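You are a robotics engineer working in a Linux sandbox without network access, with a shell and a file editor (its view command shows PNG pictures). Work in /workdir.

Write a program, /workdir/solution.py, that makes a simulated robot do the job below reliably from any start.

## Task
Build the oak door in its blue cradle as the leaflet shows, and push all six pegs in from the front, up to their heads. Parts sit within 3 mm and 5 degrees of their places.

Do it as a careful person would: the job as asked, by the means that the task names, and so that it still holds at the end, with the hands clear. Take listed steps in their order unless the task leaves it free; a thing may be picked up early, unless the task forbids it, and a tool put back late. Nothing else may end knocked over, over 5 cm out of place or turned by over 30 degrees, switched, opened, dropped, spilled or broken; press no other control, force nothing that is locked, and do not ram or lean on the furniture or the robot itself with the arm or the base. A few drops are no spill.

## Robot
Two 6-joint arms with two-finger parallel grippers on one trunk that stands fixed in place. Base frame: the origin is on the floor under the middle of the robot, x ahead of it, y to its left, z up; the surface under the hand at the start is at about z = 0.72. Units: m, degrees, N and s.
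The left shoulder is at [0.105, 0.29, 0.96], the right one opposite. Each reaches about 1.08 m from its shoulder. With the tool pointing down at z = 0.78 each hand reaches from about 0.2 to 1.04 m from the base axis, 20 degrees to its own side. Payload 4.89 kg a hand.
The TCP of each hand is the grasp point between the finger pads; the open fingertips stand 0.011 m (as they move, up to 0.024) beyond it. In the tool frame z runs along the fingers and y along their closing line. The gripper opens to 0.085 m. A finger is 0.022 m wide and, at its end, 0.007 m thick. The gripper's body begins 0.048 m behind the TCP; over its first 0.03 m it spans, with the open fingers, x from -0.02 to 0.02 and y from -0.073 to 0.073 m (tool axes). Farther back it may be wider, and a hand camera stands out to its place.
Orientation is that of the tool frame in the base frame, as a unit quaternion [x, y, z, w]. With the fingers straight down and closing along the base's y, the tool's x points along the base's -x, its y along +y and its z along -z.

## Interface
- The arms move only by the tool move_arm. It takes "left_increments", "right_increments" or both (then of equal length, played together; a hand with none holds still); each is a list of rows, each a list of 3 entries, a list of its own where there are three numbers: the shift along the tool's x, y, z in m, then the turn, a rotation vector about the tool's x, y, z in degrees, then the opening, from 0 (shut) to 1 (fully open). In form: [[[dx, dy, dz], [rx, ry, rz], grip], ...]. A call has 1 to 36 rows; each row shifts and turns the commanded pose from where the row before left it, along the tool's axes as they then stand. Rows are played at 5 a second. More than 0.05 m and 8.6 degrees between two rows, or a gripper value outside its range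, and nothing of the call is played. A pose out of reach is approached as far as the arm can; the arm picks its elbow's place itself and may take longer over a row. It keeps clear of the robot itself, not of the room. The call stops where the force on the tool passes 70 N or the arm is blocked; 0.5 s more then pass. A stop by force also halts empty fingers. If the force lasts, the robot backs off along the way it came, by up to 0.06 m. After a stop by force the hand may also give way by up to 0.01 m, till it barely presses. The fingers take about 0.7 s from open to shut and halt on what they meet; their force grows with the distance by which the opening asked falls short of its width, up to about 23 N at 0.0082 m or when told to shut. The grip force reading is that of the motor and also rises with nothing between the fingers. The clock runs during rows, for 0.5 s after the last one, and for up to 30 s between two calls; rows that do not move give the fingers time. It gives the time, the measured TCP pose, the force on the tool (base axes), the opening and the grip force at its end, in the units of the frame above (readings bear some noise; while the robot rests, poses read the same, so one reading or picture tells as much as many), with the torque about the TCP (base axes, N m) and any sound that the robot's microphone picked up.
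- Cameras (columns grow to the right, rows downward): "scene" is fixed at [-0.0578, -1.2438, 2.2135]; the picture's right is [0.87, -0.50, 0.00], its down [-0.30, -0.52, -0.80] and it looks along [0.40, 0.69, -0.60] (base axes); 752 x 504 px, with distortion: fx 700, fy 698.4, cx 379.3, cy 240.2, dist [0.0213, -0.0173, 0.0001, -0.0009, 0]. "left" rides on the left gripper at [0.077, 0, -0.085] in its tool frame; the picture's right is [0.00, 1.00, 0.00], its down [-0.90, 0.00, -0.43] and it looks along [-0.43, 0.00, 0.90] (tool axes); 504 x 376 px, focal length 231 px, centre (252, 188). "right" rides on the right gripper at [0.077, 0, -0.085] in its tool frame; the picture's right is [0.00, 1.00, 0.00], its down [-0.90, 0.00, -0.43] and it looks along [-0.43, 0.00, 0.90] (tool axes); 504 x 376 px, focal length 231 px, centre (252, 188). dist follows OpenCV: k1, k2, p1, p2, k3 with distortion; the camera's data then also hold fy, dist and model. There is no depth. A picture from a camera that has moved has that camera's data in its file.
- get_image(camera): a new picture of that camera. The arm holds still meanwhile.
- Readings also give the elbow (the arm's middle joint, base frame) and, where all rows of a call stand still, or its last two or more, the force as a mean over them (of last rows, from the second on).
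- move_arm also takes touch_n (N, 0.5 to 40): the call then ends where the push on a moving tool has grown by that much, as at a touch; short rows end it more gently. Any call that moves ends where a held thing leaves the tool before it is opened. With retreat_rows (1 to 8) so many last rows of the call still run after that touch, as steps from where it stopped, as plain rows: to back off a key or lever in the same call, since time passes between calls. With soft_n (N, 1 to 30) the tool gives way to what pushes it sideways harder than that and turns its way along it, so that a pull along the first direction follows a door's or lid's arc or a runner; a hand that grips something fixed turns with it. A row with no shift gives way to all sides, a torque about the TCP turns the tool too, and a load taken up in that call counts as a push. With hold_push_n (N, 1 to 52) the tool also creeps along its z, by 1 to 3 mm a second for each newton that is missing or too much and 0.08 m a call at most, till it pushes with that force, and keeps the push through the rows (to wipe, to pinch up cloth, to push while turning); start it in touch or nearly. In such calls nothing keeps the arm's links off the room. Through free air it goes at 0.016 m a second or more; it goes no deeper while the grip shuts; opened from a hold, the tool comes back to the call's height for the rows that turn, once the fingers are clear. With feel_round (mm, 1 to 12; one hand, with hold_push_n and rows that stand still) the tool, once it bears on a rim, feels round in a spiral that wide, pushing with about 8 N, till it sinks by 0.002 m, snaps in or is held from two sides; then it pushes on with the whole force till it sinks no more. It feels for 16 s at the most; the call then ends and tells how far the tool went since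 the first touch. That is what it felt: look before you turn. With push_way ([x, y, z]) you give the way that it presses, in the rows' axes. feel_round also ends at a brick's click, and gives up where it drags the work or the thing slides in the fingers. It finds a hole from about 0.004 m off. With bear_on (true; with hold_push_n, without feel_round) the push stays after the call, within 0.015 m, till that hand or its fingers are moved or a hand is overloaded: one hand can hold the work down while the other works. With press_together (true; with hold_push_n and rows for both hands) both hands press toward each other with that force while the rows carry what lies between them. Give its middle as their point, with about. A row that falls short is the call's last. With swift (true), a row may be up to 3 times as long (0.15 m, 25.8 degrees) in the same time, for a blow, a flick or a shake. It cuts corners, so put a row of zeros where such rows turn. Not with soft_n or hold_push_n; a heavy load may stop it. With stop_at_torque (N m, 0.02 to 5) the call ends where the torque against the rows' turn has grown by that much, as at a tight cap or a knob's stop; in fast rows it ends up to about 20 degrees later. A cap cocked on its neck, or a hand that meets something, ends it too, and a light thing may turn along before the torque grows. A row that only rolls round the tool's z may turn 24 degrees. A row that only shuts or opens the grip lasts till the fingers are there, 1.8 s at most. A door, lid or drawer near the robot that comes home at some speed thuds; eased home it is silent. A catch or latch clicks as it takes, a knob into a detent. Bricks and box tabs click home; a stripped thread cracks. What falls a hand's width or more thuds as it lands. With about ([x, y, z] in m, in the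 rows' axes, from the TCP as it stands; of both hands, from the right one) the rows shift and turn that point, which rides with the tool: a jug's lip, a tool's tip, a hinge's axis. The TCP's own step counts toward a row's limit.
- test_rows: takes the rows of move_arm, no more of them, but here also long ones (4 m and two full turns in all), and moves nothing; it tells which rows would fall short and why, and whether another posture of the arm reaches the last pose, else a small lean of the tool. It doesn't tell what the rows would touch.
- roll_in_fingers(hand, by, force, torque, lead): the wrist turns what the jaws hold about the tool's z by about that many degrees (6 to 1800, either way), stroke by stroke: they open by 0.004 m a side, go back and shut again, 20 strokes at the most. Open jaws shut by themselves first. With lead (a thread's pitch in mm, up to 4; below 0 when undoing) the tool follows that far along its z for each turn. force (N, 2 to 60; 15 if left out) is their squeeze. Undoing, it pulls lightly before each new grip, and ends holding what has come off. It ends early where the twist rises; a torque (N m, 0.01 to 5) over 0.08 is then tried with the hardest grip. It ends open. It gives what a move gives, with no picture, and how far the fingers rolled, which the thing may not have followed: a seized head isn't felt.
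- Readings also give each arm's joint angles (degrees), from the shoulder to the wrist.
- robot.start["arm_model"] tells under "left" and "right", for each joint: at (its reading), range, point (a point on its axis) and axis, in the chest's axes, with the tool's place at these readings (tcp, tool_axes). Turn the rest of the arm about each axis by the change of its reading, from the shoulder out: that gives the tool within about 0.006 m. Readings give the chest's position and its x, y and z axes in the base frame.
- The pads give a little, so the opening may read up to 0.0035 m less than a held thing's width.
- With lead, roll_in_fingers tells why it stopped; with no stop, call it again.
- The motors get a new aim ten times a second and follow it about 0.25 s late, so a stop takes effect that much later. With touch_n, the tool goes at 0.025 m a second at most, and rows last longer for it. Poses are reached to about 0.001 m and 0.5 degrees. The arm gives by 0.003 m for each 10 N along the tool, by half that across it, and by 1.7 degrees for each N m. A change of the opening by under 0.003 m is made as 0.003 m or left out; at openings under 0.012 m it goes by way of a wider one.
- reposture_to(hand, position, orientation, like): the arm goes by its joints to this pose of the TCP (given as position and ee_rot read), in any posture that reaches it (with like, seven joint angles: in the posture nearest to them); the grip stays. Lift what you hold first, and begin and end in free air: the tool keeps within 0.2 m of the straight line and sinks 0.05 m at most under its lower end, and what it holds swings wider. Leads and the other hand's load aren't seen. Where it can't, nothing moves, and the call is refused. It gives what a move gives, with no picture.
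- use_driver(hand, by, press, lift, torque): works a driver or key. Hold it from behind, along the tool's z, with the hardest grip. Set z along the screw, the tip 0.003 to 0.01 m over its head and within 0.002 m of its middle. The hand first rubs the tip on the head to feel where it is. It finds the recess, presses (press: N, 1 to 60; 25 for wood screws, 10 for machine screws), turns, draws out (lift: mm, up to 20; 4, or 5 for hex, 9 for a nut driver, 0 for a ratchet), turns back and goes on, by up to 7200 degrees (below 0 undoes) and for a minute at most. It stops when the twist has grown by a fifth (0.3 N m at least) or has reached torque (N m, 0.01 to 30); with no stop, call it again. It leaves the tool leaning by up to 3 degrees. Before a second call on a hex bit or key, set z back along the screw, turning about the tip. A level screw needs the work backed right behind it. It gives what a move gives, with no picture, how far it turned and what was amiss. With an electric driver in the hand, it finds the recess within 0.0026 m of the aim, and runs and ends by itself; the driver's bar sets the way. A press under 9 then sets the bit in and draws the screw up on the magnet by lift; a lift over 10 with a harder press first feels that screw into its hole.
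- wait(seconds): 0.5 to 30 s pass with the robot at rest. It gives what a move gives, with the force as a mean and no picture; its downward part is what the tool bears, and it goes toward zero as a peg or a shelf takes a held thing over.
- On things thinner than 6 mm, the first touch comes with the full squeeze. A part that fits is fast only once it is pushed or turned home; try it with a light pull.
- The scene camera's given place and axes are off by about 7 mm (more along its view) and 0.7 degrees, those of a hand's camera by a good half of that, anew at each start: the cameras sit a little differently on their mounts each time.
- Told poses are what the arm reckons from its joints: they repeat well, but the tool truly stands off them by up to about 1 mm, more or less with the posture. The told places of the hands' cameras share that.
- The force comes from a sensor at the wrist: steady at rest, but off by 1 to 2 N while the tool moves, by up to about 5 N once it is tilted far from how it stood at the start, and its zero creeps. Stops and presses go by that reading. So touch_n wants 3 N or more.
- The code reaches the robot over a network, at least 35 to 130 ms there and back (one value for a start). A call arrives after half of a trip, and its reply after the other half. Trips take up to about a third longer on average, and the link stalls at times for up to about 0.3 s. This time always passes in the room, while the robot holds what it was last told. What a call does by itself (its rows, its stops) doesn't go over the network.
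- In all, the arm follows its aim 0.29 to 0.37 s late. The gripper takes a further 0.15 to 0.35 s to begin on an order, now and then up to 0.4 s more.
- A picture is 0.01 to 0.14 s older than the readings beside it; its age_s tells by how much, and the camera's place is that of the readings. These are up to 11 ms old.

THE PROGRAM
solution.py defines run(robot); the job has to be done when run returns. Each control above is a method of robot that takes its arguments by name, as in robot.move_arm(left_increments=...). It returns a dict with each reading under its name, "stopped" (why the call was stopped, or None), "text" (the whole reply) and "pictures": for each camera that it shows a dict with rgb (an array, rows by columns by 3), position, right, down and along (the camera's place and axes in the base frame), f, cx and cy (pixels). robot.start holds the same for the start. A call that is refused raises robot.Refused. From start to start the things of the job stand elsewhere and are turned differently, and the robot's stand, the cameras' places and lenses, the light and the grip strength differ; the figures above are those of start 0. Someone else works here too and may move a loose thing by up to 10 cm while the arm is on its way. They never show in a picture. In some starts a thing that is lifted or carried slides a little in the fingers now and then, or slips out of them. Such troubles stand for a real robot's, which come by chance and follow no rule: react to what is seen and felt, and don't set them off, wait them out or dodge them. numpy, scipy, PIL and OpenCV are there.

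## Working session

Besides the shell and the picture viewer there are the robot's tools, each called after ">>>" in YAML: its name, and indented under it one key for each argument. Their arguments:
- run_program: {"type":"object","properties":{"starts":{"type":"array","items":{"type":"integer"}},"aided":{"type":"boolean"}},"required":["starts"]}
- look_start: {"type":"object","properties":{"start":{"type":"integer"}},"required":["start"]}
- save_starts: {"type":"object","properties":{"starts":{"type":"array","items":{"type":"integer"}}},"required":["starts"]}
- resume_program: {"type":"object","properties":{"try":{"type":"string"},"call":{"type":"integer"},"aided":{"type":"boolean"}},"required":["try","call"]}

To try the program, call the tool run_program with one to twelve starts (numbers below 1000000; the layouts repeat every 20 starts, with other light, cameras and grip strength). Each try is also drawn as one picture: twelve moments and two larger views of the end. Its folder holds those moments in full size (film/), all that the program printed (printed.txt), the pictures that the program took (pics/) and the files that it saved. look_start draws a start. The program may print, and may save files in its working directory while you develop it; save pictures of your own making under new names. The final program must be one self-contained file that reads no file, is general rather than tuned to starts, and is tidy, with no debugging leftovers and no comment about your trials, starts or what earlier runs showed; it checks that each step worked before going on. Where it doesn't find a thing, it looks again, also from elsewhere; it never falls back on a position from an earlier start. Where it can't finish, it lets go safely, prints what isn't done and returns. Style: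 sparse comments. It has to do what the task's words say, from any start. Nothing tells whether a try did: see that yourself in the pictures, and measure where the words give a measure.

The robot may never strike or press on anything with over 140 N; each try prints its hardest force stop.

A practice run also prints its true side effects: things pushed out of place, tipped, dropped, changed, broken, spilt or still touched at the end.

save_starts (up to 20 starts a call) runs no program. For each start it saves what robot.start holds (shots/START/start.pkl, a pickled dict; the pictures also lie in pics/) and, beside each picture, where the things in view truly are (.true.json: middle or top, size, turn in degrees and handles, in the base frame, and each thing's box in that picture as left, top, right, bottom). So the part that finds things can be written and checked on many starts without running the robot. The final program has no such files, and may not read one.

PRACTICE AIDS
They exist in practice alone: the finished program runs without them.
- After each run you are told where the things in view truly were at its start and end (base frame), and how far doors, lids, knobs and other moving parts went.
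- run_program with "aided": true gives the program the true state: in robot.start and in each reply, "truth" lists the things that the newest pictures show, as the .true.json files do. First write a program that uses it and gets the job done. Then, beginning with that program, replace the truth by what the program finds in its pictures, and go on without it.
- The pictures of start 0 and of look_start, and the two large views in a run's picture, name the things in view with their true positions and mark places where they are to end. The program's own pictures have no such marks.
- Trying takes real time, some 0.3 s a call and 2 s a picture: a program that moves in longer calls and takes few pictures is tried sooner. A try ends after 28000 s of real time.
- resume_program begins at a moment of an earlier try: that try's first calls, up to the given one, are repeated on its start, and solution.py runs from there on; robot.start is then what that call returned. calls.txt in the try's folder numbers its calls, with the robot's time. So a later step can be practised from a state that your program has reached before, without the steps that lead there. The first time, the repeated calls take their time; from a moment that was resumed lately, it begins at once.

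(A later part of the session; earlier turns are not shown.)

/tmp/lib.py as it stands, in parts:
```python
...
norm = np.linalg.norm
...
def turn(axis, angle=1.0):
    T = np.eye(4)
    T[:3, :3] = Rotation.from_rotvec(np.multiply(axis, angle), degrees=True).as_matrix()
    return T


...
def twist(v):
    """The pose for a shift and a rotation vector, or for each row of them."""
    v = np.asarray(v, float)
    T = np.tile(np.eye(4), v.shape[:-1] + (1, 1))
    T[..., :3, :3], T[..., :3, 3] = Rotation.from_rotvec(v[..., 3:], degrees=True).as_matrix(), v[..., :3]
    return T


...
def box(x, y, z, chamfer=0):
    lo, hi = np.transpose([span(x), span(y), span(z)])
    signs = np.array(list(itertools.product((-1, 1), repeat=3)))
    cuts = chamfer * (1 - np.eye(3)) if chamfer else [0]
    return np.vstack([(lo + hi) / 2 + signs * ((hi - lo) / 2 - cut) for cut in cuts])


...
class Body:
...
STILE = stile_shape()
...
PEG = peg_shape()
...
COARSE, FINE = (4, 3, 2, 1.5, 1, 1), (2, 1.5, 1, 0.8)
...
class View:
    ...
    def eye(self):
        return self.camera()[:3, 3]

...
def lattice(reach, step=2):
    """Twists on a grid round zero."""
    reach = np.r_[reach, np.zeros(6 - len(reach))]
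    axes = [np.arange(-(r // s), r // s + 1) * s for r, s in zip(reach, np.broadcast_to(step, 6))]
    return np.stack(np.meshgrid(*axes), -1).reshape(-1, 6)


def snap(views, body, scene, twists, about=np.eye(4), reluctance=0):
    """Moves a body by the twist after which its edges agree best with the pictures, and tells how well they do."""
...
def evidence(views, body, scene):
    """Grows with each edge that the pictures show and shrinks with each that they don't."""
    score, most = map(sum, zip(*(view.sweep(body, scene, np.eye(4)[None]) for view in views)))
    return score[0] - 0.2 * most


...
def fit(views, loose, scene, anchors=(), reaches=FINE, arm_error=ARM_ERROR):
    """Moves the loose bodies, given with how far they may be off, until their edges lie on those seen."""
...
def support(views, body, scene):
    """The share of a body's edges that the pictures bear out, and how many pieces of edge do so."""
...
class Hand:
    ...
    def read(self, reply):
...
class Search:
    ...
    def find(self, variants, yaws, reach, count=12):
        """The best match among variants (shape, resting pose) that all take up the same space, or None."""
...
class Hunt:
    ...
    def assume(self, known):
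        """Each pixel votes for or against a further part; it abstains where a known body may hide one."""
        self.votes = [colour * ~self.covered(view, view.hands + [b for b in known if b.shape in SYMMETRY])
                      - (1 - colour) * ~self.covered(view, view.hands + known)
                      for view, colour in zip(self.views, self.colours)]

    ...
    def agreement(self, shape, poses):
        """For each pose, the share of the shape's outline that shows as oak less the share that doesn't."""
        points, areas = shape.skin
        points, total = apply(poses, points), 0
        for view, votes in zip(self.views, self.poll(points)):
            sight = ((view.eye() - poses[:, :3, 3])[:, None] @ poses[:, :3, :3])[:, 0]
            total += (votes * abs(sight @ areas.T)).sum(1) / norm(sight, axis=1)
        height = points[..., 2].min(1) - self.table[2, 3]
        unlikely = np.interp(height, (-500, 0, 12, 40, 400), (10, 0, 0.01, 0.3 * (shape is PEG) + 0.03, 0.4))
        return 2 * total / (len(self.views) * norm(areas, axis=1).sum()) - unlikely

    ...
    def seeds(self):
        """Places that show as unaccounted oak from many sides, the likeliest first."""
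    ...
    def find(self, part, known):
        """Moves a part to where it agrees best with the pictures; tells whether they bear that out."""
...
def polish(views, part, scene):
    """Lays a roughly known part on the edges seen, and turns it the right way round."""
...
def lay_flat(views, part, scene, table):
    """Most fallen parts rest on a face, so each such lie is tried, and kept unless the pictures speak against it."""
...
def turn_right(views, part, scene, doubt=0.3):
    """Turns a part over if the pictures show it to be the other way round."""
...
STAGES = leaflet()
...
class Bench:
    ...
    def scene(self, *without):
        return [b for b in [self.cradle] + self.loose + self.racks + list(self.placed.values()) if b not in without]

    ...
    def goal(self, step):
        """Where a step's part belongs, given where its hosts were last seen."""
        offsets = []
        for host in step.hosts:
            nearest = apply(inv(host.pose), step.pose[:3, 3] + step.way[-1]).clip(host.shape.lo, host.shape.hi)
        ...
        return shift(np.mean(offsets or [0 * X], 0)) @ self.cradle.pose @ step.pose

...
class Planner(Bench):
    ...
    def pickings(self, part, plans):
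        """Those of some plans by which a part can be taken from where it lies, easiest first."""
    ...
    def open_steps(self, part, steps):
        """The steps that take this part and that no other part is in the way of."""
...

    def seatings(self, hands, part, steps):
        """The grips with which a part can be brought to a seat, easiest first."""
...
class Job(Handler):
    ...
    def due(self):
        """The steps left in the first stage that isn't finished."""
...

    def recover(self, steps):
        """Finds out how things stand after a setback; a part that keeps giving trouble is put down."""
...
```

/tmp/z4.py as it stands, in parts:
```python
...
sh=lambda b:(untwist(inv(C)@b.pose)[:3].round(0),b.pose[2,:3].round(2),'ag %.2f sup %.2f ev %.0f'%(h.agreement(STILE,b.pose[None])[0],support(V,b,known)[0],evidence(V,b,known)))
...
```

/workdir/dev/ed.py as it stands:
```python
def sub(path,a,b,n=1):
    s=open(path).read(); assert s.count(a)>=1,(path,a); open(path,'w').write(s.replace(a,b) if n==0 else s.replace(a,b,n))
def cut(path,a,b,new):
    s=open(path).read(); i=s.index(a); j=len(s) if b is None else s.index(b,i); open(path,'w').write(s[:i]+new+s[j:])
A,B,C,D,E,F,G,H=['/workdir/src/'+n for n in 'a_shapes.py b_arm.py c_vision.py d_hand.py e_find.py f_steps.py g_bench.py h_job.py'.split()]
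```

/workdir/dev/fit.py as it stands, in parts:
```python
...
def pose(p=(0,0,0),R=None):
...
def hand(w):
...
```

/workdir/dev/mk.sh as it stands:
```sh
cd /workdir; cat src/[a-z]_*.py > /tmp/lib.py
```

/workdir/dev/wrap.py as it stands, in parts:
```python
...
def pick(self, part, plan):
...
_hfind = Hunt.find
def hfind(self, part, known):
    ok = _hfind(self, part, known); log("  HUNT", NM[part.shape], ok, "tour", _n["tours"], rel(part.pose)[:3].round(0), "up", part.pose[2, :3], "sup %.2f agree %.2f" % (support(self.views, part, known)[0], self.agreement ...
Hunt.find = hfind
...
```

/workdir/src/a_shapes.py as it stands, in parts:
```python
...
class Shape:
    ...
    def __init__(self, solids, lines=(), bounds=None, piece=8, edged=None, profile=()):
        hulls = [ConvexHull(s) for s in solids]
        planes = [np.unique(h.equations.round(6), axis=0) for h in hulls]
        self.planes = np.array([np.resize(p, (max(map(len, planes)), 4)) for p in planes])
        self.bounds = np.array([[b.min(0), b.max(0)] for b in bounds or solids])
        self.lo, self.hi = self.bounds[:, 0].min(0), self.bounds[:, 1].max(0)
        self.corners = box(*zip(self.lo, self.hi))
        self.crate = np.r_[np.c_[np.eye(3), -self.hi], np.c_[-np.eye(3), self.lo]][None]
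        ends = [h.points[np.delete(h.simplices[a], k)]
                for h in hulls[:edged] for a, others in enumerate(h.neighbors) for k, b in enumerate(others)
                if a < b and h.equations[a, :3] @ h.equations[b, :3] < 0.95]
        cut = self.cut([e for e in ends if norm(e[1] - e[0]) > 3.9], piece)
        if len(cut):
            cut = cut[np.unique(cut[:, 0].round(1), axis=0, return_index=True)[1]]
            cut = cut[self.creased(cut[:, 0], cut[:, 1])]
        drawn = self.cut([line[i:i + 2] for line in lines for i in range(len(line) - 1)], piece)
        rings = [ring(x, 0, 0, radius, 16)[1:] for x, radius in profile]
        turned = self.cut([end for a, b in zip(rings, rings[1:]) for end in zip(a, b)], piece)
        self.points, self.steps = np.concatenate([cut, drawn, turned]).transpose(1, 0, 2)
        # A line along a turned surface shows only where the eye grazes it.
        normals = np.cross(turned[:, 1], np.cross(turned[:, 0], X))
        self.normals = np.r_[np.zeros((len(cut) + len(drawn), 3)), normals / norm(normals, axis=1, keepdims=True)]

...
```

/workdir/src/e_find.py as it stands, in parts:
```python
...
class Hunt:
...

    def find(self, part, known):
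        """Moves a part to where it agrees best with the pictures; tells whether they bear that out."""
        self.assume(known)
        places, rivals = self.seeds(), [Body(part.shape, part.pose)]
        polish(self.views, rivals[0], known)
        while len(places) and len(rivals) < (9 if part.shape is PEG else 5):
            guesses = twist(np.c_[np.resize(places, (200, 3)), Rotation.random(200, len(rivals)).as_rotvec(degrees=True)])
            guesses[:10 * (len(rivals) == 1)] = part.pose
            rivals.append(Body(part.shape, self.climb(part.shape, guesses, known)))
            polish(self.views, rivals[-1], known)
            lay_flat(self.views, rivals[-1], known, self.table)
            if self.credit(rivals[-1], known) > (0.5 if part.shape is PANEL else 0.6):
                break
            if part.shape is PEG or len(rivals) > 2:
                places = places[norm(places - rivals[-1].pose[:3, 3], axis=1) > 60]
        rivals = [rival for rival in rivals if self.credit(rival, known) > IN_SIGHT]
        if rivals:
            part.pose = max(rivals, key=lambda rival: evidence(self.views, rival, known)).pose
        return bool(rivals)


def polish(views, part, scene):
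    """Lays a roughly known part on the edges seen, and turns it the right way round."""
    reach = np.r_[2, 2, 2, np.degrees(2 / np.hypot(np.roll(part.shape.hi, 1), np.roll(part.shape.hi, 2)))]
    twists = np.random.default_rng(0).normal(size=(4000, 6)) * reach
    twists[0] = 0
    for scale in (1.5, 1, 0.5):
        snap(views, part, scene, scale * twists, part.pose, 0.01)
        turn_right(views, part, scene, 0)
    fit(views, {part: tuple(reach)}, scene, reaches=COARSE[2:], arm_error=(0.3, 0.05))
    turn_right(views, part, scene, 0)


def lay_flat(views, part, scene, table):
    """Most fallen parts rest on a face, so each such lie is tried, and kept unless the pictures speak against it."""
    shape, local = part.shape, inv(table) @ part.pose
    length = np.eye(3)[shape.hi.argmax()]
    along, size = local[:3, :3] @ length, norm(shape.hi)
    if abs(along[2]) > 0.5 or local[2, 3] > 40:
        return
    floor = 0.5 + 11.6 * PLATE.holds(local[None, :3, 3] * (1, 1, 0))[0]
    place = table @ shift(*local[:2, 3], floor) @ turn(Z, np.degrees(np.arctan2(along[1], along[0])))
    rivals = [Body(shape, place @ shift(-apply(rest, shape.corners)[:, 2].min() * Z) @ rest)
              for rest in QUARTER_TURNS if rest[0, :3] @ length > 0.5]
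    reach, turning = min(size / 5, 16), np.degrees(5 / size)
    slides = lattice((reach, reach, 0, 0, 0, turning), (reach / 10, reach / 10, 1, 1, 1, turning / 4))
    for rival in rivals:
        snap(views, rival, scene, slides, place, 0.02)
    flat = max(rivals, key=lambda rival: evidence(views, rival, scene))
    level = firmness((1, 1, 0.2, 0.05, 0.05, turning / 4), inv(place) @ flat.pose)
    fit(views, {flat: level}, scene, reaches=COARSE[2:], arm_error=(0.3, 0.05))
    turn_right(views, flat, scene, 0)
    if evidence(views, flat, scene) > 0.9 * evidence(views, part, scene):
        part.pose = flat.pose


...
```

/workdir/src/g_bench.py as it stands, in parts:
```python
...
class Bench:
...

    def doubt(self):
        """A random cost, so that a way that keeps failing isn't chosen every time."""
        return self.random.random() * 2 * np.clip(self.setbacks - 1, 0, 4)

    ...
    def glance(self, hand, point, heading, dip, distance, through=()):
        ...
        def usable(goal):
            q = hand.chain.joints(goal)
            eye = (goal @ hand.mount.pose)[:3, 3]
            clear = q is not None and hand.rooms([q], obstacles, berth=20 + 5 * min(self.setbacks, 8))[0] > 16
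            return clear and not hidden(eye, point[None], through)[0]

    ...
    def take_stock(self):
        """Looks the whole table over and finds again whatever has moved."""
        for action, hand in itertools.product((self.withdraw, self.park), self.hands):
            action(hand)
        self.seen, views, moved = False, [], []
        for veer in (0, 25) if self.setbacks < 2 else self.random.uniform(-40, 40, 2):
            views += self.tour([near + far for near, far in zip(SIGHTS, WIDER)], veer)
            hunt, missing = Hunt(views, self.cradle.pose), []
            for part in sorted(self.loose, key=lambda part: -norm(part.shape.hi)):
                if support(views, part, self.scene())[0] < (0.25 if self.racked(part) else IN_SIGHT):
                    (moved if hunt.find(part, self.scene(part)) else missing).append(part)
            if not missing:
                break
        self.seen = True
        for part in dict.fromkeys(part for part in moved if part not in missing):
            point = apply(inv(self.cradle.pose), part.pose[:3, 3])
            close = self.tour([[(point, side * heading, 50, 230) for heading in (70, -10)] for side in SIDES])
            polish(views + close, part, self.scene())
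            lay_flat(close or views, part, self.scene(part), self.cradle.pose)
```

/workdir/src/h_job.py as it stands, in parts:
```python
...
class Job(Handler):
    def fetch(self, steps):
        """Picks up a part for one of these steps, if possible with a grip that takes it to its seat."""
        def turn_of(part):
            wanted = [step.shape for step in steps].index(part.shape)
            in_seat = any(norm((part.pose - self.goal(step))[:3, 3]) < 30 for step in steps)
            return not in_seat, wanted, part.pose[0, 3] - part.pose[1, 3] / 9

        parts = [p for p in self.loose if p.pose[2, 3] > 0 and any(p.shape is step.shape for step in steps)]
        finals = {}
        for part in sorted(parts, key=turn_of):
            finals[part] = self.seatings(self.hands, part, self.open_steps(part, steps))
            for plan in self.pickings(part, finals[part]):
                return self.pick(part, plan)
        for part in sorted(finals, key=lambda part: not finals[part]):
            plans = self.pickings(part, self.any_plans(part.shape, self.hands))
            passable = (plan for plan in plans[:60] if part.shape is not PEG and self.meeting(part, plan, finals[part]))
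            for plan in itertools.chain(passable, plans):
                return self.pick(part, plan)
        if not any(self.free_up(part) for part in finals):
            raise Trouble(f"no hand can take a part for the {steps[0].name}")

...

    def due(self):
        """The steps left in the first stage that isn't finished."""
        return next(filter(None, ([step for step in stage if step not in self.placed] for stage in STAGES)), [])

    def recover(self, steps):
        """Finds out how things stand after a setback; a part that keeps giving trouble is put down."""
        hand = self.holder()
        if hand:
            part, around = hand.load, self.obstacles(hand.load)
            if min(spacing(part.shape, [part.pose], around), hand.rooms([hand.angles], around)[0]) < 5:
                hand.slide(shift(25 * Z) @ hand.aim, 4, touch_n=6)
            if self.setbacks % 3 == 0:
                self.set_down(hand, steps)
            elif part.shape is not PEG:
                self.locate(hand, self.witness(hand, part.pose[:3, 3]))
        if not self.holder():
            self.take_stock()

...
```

View /tmp/z1.png

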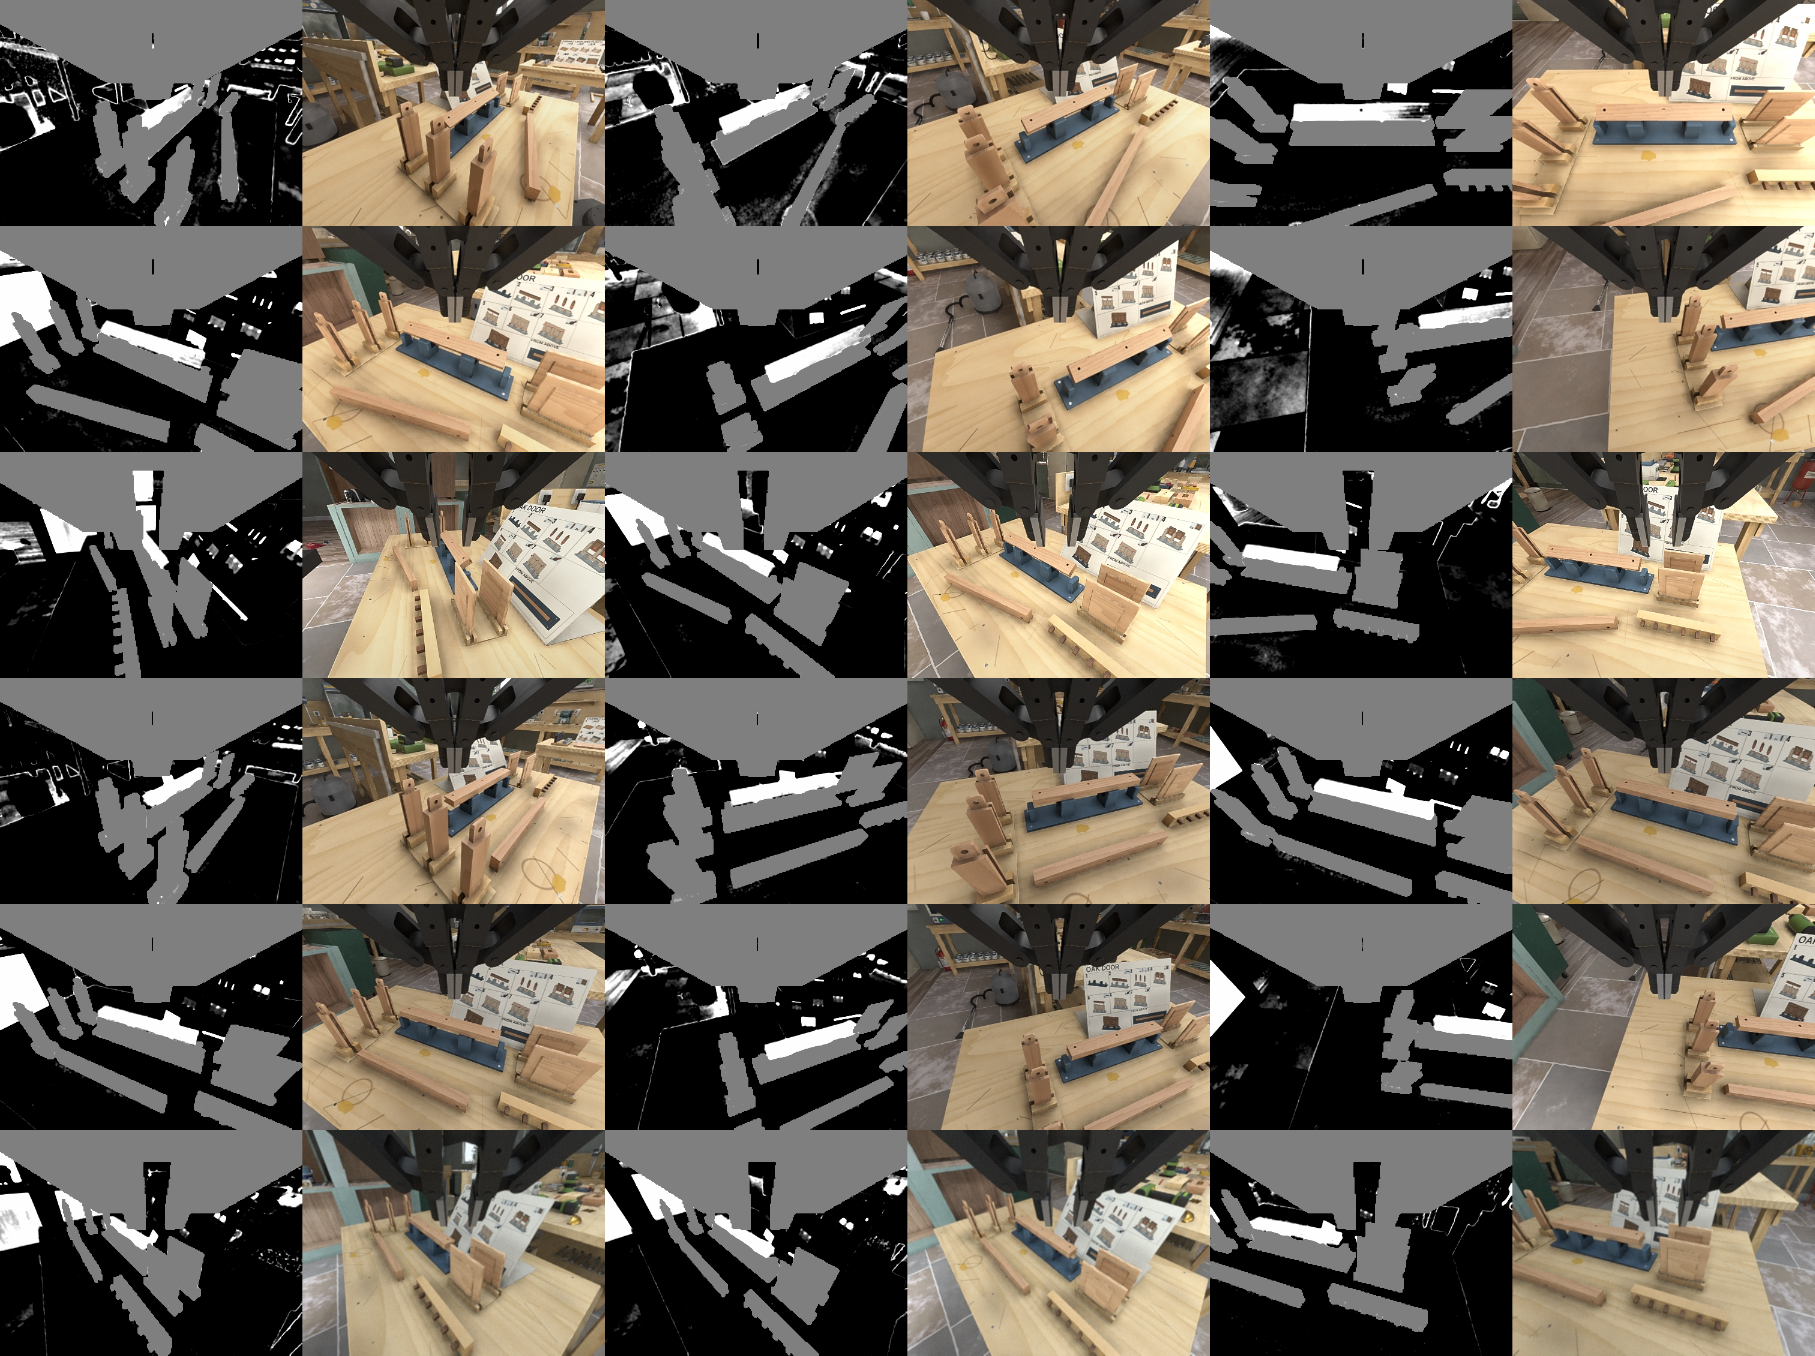

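```bash
cd /workdir && export OMP_NUM_THREADS=1 OPENBLAS_NUM_THREADS=1; cp -r src /tmp/src_v11; cp /tmp/lib.py /tmp/lib_old.py; cat > /tmp/e.py <<'E'
exec(open('/workdir/dev/ed.py').read())
sub(E,'''            total += (votes * abs(sight @ areas.T)).sum(1) / norm(sight, axis=1)
''','''            distance = norm(sight, axis=1)
            total += (votes * abs(sight @ areas.T)).sum(1) / distance * (400 / distance.clip(250)) ** 2
''')
E
python3 /tmp/e.py; sh dev/mk.sh; python3 /tmp/z4.py 0 > /tmp/a.txt 2>&1 & python3 /tmp/z4.py 1 > /tmp/b.txt 2>&1; wait; cat /tmp/a.txt /tmp/b.txt
```

```text
truth [ 8.  1. 93.] [-0.85  0.    0.53] ag 0.52 sup 0.66 ev 2699
truth polished [ 8.  1. 93.] [ 0.83 -0.    0.55] ag 0.52 sup 0.77 ev 2643
climb [ 9.  8. 91.] [ 0.25  0.03 -0.97] ag 0.53 sup 0.41 ev 922 5
   pol [ 9.  2. 94.] [-0.73  0.01  0.68] ag 0.49 sup 0.65 ev 2715 7
climb [10.  8. 91.] [ 0.31  0.03 -0.95] ag 0.53 sup 0.40 ev 953 5
   pol [ 9.  2. 94.] [-0.73  0.01  0.68] ag 0.49 sup 0.66 ev 2729 7
climb [12. 11. 89.] [ 0.4   0.03 -0.91] ag 0.53 sup 0.40 ev 878 5
   pol [ 9.  3. 94.] [-0.73  0.02  0.68] ag 0.49 sup 0.66 ev 2702 7
climb [ 9. 16. 90.] [0.36 0.01 0.93] ag 0.54 sup 0.33 ev 1039 5
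   pol [ 8.  5. 96.] [-0.73 -0.01  0.68] ag 0.49 sup 0.65 ev 2488 6
truth [ 1. -0. 96.] [-1.  0.  0.] ag 0.52 sup 0.66 ev 2534
truth polished [ 0.  0. 96.] [-1.    0.   -0.01] ag 0.52 sup 0.77 ev 2659
climb [ 3. -8. 91.] [ 0.33  0.04 -0.94] ag 0.55 sup 0.37 ev 660 5
   pol [ 4.  2. 92.] [-0.66 -0.03 -0.75] ag 0.52 sup 0.45 ev 1431 6
climb [ 4. -7. 91.] [ 0.33 -0.04  0.94] ag 0.55 sup 0.32 ev 992 5
   pol [ 3.  3. 94.] [ 0.63  0.03 -0.77] ag 0.52 sup 0.46 ev 1354 6
climb [ 3. -8. 91.] [ 0.34  0.04 -0.94] ag 0.55 sup 0.37 ev 657 5
   pol [ 4.  3. 93.] [-0.65 -0.03 -0.76] ag 0.52 sup 0.46 ev 1419 6
climb [ 4. -7. 91.] [-0.33 -0.04 -0.94] ag 0.55 sup 0.37 ev 680 5
   pol [-0.  1. 96.] [ 0.61  0.01 -0.79] ag 0.53 sup 0.55 ev 1621 6
```

```bash
cd /workdir && export OMP_NUM_THREADS=1 OPENBLAS_NUM_THREADS=1; cat > /tmp/e.py <<'E'
exec(open('/workdir/dev/ed.py').read())
sub(E,'''    twists[0] = 0
    for scale in (1.5, 1, 0.5):
''','''    twists[0] = 0
    # An outline says little about how a long part is rolled round its length, so each roll is tried.
    rolled = [Body(part.shape, part.pose @ turn(part.shape.length, roll)) for roll in range(0, 180, 15)]
    for rival in rolled:
        snap(views, rival, scene, 1.5 * twists[:1200], rival.pose, 0.01)
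    part.pose = max(rolled, key=lambda rival: evidence(views, rival, scene)).pose
    for scale in (1.5, 1, 0.5):
''')
sub(A,'''        self.corners = box(*zip(self.lo, self.hi))
''','''        self.corners, self.length = box(*zip(self.lo, self.hi)), np.eye(3)[self.hi.argmax()]
''')
sub(E,'''    length = np.eye(3)[shape.hi.argmax()]
    along, size = local[:3, :3] @ length, norm(shape.hi)''','''    along, size = local[:3, :3] @ shape.length, norm(shape.hi)''')
sub(E,'''rest[0, :3] @ length > 0.5''','''rest[0, :3] @ shape.length > 0.5''')
sub(G,'''polish(views + close, part, self.scene())''','''polish(views + close, part, self.scene(part))''')
# hints
sub(E,'''    def find(self, part, known):
        """Moves a part to where it agrees best with the pictures; tells whether they bear that out."""
        self.assume(known)
        places, rivals = self.seeds(), [Body(part.shape, part.pose)]
        polish(self.views, rivals[0], known)
''','''    def find(self, part, known, seats=()):
        """Moves a part to where it agrees best with the pictures; tells whether they bear that out."""
        self.assume(known)
        places, rivals = self.seeds(), [Body(part.shape, pose) for pose in (part.pose, *seats)]
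        for rival in rivals:
            polish(self.views, rival, known)
''')
sub(E,'''        while len(places) and len(rivals) < (9 if part.shape is PEG else 5):
            guesses = twist(np.c_[np.resize(places, (200, 3)), Rotation.random(200, len(rivals)).as_rotvec(degrees=True)])
            guesses[:10 * (len(rivals) == 1)] = part.pose
''','''        for attempt in range(8 if part.shape is PEG else 4):
            guesses = twist(np.c_[np.resize(places, (200, 3)), Rotation.random(200, attempt).as_rotvec(degrees=True)])
            guesses[:10 * (attempt == 0)] = part.pose
''')
sub(E,'''            if part.shape is PEG or len(rivals) > 2:
''','''            if part.shape is PEG or attempt:
''')
sub(G,'''                    (moved if hunt.find(part, self.scene(part)) else missing).append(part)''','''                    seats = [self.goal(step) for step in self.due() if step.shape is part.shape is not PEG]
                    (moved if hunt.find(part, self.scene(part), seats) else missing).append(part)''')
cut(H,'''    def due(self):''','''    def recover(self''','')
sub(G,'''    def doubt(self):''','''    def due(self):
        """The steps left in the first stage that isn't finished."""
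        return next(filter(None, ([step for step in stage if step not in self.placed] for stage in STAGES)), [])

    def doubt(self):''')
sub(G,'''            clear = q is not None and hand.rooms''','''            clear = q is not None and goal[0, 3] > 270 and hand.rooms''')
sub(H,'''            finals[part] = self.seatings(self.hands, part, self.open_steps(part, steps))
            for plan in self.pickings(part, finals[part]):
                return self.pick(part, plan)
        for part in sorted(finals, key=lambda part: not finals[part]):
''','''            finals[part] = self.seatings(self.hands, part, self.open_steps(part, steps))
            for plan in self.pickings(part, finals[part]):
                return self.pick(part, plan)
        for part in filter(finals.get, finals):
''')
E
python3 /tmp/e.py; sh dev/mk.sh; sed -i 's/def hfind(self, part, known):/def hfind(self, part, known, *a):/; s/_hfind(self, part, known)/_hfind(self, part, known, *a)/' dev/wrap.py; python3 /tmp/z4.py 0 > /tmp/a.txt 2>&1 & python3 /tmp/z4.py 1 > /tmp/b.txt 2>&1; wait; cat /tmp/a.txt /tmp/b.txt
```

```text
truth [ 8.  1. 93.] [-0.85  0.    0.53] ag 0.52 sup 0.66 ev 2699
truth polished [ 8.  1. 93.] [ 0.83 -0.    0.55] ag 0.52 sup 0.77 ev 2643
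climb [ 9. 16. 91.] [-0.38 -0.01  0.93] ag 0.53 sup 0.34 ev 1071 5
   pol [ 8.  1. 93.] [ 0.83 -0.    0.55] ag 0.52 sup 0.78 ev 2653 9
climb [ 9.  8. 91.] [ 0.27  0.03 -0.96] ag 0.53 sup 0.41 ev 934 5
   pol [ 7.  1. 93.] [ 0.83 -0.    0.55] ag 0.52 sup 0.78 ev 2656 10
climb [ 9.  8. 91.] [-0.36  0.04  0.93] ag 0.53 sup 0.36 ev 1343 5
   pol [ 8.  2. 95.] [-0.74  0.    0.67] ag 0.49 sup 0.67 ev 2676 9
climb [ 9.  8. 91.] [-0.27  0.03  0.96] ag 0.53 sup 0.35 ev 1165 5
   pol [ 8.  1. 93.] [ 0.83 -0.    0.55] ag 0.52 sup 0.78 ev 2654 9
truth [ 1. -0. 96.] [-1.  0.  0.] ag 0.52 sup 0.66 ev 2534
truth polished [-0.  1. 96.] [-0.67 -0.   -0.75] ag 0.52 sup 0.52 ev 1625
climb [ 4. -7. 91.] [-0.35  0.05  0.94] ag 0.55 sup 0.31 ev 979 5
   pol [ 1.  2. 95.] [ 0.6   0.01 -0.8 ] ag 0.53 sup 0.52 ev 1513 8
climb [ 4. -7. 90.] [-0.33 -0.05 -0.94] ag 0.55 sup 0.37 ev 673 5
   pol [ 1.  0. 95.] [-1.    0.   -0.01] ag 0.52 sup 0.77 ev 2661 8
climb [ 3. -5. 92.] [-0.35 -0.04 -0.94] ag 0.55 sup 0.37 ev 739 5
   pol [ 2.  2. 94.] [ 0.6   0.01 -0.8 ] ag 0.53 sup 0.53 ev 1495 9
climb [ 3. -5. 91.] [ 0.32 -0.03  0.95] ag 0.55 sup 0.33 ev 1077 5
   pol [ 1.  1. 94.] [-0.72  0.01 -0.7 ] ag 0.52 sup 0.54 ev 1956 10
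```

```bash
cd /workdir && export OMP_NUM_THREADS=1 OPENBLAS_NUM_THREADS=1; cat > /tmp/z5.py <<'E'
exec(open('/tmp/z4.py').read().split("print('truth'")[0])
part=T; reach = np.r_[2, 2, 2, np.degrees(2 / np.hypot(np.roll(part.shape.hi, 1), np.roll(part.shape.hi, 2)))]
twists = np.random.default_rng(0).normal(size=(4000, 6)) * reach; twists[0]=0
for roll in range(0,180,15):
    b=Body(STILE,T.pose@turn(Y,roll)); s=snap(V,b,known,1.5*twists[:1200],b.pose,0.01); a=sh(b); s2=snap(V,b,known,lattice([0]))
    print(roll,'%.2f %.2f'%(s,s2),*a)
E
python3 /tmp/z5.py 0 > /tmp/a.txt 2>&1 & python3 /tmp/z5.py 1 > /tmp/b.txt 2>&1; wait; cat /tmp/a.txt /tmp/b.txt
```

```text
0 0.66 0.66 [ 8.  1. 93.] [-0.85  0.    0.53] ag 0.52 sup 0.66 ev 2699
15 0.63 0.61 [ 6.  3. 94.] [-0.88  0.01  0.47] ag 0.52 sup 0.53 ev 2364
30 0.58 0.58 [ 7.  5. 93.] [-0.88  0.01  0.48] ag 0.52 sup 0.56 ev 2204
45 0.44 0.44 [ 5.  1. 99.] [-0.99 -0.01 -0.13] ag 0.48 sup 0.48 ev 1378
60 0.42 0.42 [ 7.  2. 96.] [-0.97 -0.   -0.24] ag 0.46 sup 0.46 ev 1280
75 0.37 0.38 [ 7.  5. 94.] [-0.96  0.01 -0.28] ag 0.45 sup 0.45 ev 1041
90 0.41 0.34 [ 3.  4. 87.] [-0.73  0.02 -0.68] ag 0.27 sup 0.41 ev 735
105 0.36 0.37 [ 7.  4. 95.] [-0.07 -0.   -1.  ] ag 0.48 sup 0.38 ev 943
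120 0.39 0.38 [11.  2. 91.] [ 0.2   0.01 -0.98] ag 0.52 sup 0.43 ev 1019
135 0.41 0.43 [ 8.  5. 96.] [ 0.5  -0.   -0.87] ag 0.49 sup 0.34 ev 1290
150 0.50 0.53 [ 9.  4. 95.] [ 0.66  0.   -0.75] ag 0.49 sup 0.47 ev 1756
165 0.56 0.69 [ 9.  1. 92.] [ 0.81 -0.   -0.59] ag 0.51 sup 0.65 ev 3439
0 0.64 0.64 [ 1. -0. 96.] [-1.  0.  0.] ag 0.52 sup 0.66 ev 2534
15 0.62 0.63 [ 0.  2. 96.] [-1.    0.   -0.04] ag 0.51 sup 0.56 ev 2440
30 0.59 0.60 [ 0.  4. 96.] [-1.    0.01 -0.06] ag 0.51 sup 0.54 ev 2272
45 0.38 0.34 [  3.  -1. 100.] [-0.77 -0.   -0.64] ag 0.27 sup 0.44 ev 738
60 0.48 0.45 [-4. -0. 89.] [-0.31 -0.01 -0.95] ag 0.41 sup 0.49 ev 1317
75 0.45 0.45 [-2. -1. 89.] [-0.35 -0.   -0.94] ag 0.40 sup 0.50 ev 1285
90 0.36 0.36 [ 1.  2. 92.] [ 0.14 -0.01 -0.99] ag 0.53 sup 0.37 ev 838
105 0.42 0.42 [-1.  4. 95.] [ 0.51 -0.01 -0.86] ag 0.54 sup 0.41 ev 1162
120 0.47 0.49 [ 0.  1. 96.] [ 0.62  0.01 -0.78] ag 0.53 sup 0.51 ev 1524
135 0.53 0.54 [ 1.  2. 94.] [ 0.72  0.01 -0.69] ag 0.52 sup 0.43 ev 2025
150 0.64 0.60 [-2.  1. 95.] [ 0.78 -0.01 -0.63] ag 0.52 sup 0.54 ev 2858
165 0.64 0.61 [-0.  1. 93.] [ 0.86 -0.02 -0.52] ag 0.52 sup 0.44 ev 3053
```

```bash
cd /workdir && export OMP_NUM_THREADS=1 OPENBLAS_NUM_THREADS=1; cat > /tmp/e.py <<'E'
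exec(open('/workdir/dev/ed.py').read())
cut(E,'''def polish(''','''def lay_flat(''','''def polish(views, part, scene):
    """Lays a roughly known part on the edges seen; its roll round its length is least sure, so several are tried."""
    reach = np.r_[2, 2, 2, np.degrees(2 / np.hypot(np.roll(part.shape.hi, 1), np.roll(part.shape.hi, 2)))]
    twists, best = np.random.default_rng(0).normal(size=(4000, 6)) * reach, -1
    twists[0] = 0
    for roll in (0, 45, 90, 135):
        rival = Body(part.shape, part.pose @ turn(part.shape.length, roll))
        for scale in (1.5, 1, 0.5):
            snap(views, rival, scene, scale * twists, rival.pose, 0.01)
            turn_right(views, rival, scene, 0)
        fit(views, {rival: tuple(reach)}, scene, reaches=COARSE[2:], arm_error=(0.3, 0.05))
        turn_right(views, rival, scene, 0)
        share = support(views, rival, scene)[0]
        if share > best + 0.03:
            best, part.pose = share, rival.pose
        if not 0.25 < best < 0.62:
            break


''')
E
python3 /tmp/e.py; sh dev/mk.sh; python3 /tmp/z4.py 0 > /tmp/a.txt 2>&1 & python3 /tmp/z4.py 1 > /tmp/b.txt 2>&1; wait; cat /tmp/a.txt /tmp/b.txt
```

```text
truth [ 8.  1. 93.] [-0.85  0.    0.53] ag 0.52 sup 0.66 ev 2699
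truth polished [ 8.  1. 93.] [ 0.83 -0.    0.55] ag 0.52 sup 0.77 ev 2643
climb [ 9.  8. 91.] [ 0.25  0.03 -0.97] ag 0.53 sup 0.41 ev 922 5
   pol [ 9.  2. 94.] [-0.73  0.01  0.68] ag 0.49 sup 0.65 ev 2715 7
climb [10.  8. 91.] [ 0.31  0.03 -0.95] ag 0.53 sup 0.40 ev 953 5
   pol [ 9.  2. 94.] [-0.73  0.01  0.68] ag 0.49 sup 0.66 ev 2729 7
climb [12. 11. 89.] [ 0.4   0.03 -0.91] ag 0.53 sup 0.40 ev 878 5
   pol [ 9.  3. 94.] [-0.73  0.02  0.68] ag 0.49 sup 0.66 ev 2702 7
climb [ 9. 16. 90.] [0.36 0.01 0.93] ag 0.54 sup 0.33 ev 1039 5
   pol [ 8.  5. 96.] [-0.73 -0.01  0.68] ag 0.49 sup 0.65 ev 2488 7
truth [ 1. -0. 96.] [-1.  0.  0.] ag 0.52 sup 0.66 ev 2534
truth polished [ 0.  0. 96.] [-1.    0.   -0.01] ag 0.52 sup 0.77 ev 2659
climb [ 3. -8. 91.] [ 0.33  0.04 -0.94] ag 0.55 sup 0.37 ev 660 5
   pol [-4.  1. 89.] [-0.33  0.03 -0.94] ag 0.41 sup 0.52 ev 1341 12
climb [ 5. -7. 90.] [-0.31 -0.05 -0.95] ag 0.55 sup 0.37 ev 662 5
   pol [ 0.  1. 96.] [-1.  0. -0.] ag 0.52 sup 0.77 ev 2652 11
climb [ 4. -8. 90.] [ 0.32  0.05 -0.95] ag 0.55 sup 0.37 ev 656 5
   pol [-5.  1. 90.] [-0.33  0.03 -0.94] ag 0.41 sup 0.52 ev 1338 12
climb [ 4. -7. 90.] [-0.33 -0.05 -0.94] ag 0.56 sup 0.37 ev 669 5
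   pol [-0.  1. 96.] [-1.    0.01 -0.01] ag 0.52 sup 0.77 ev 2649 10
```

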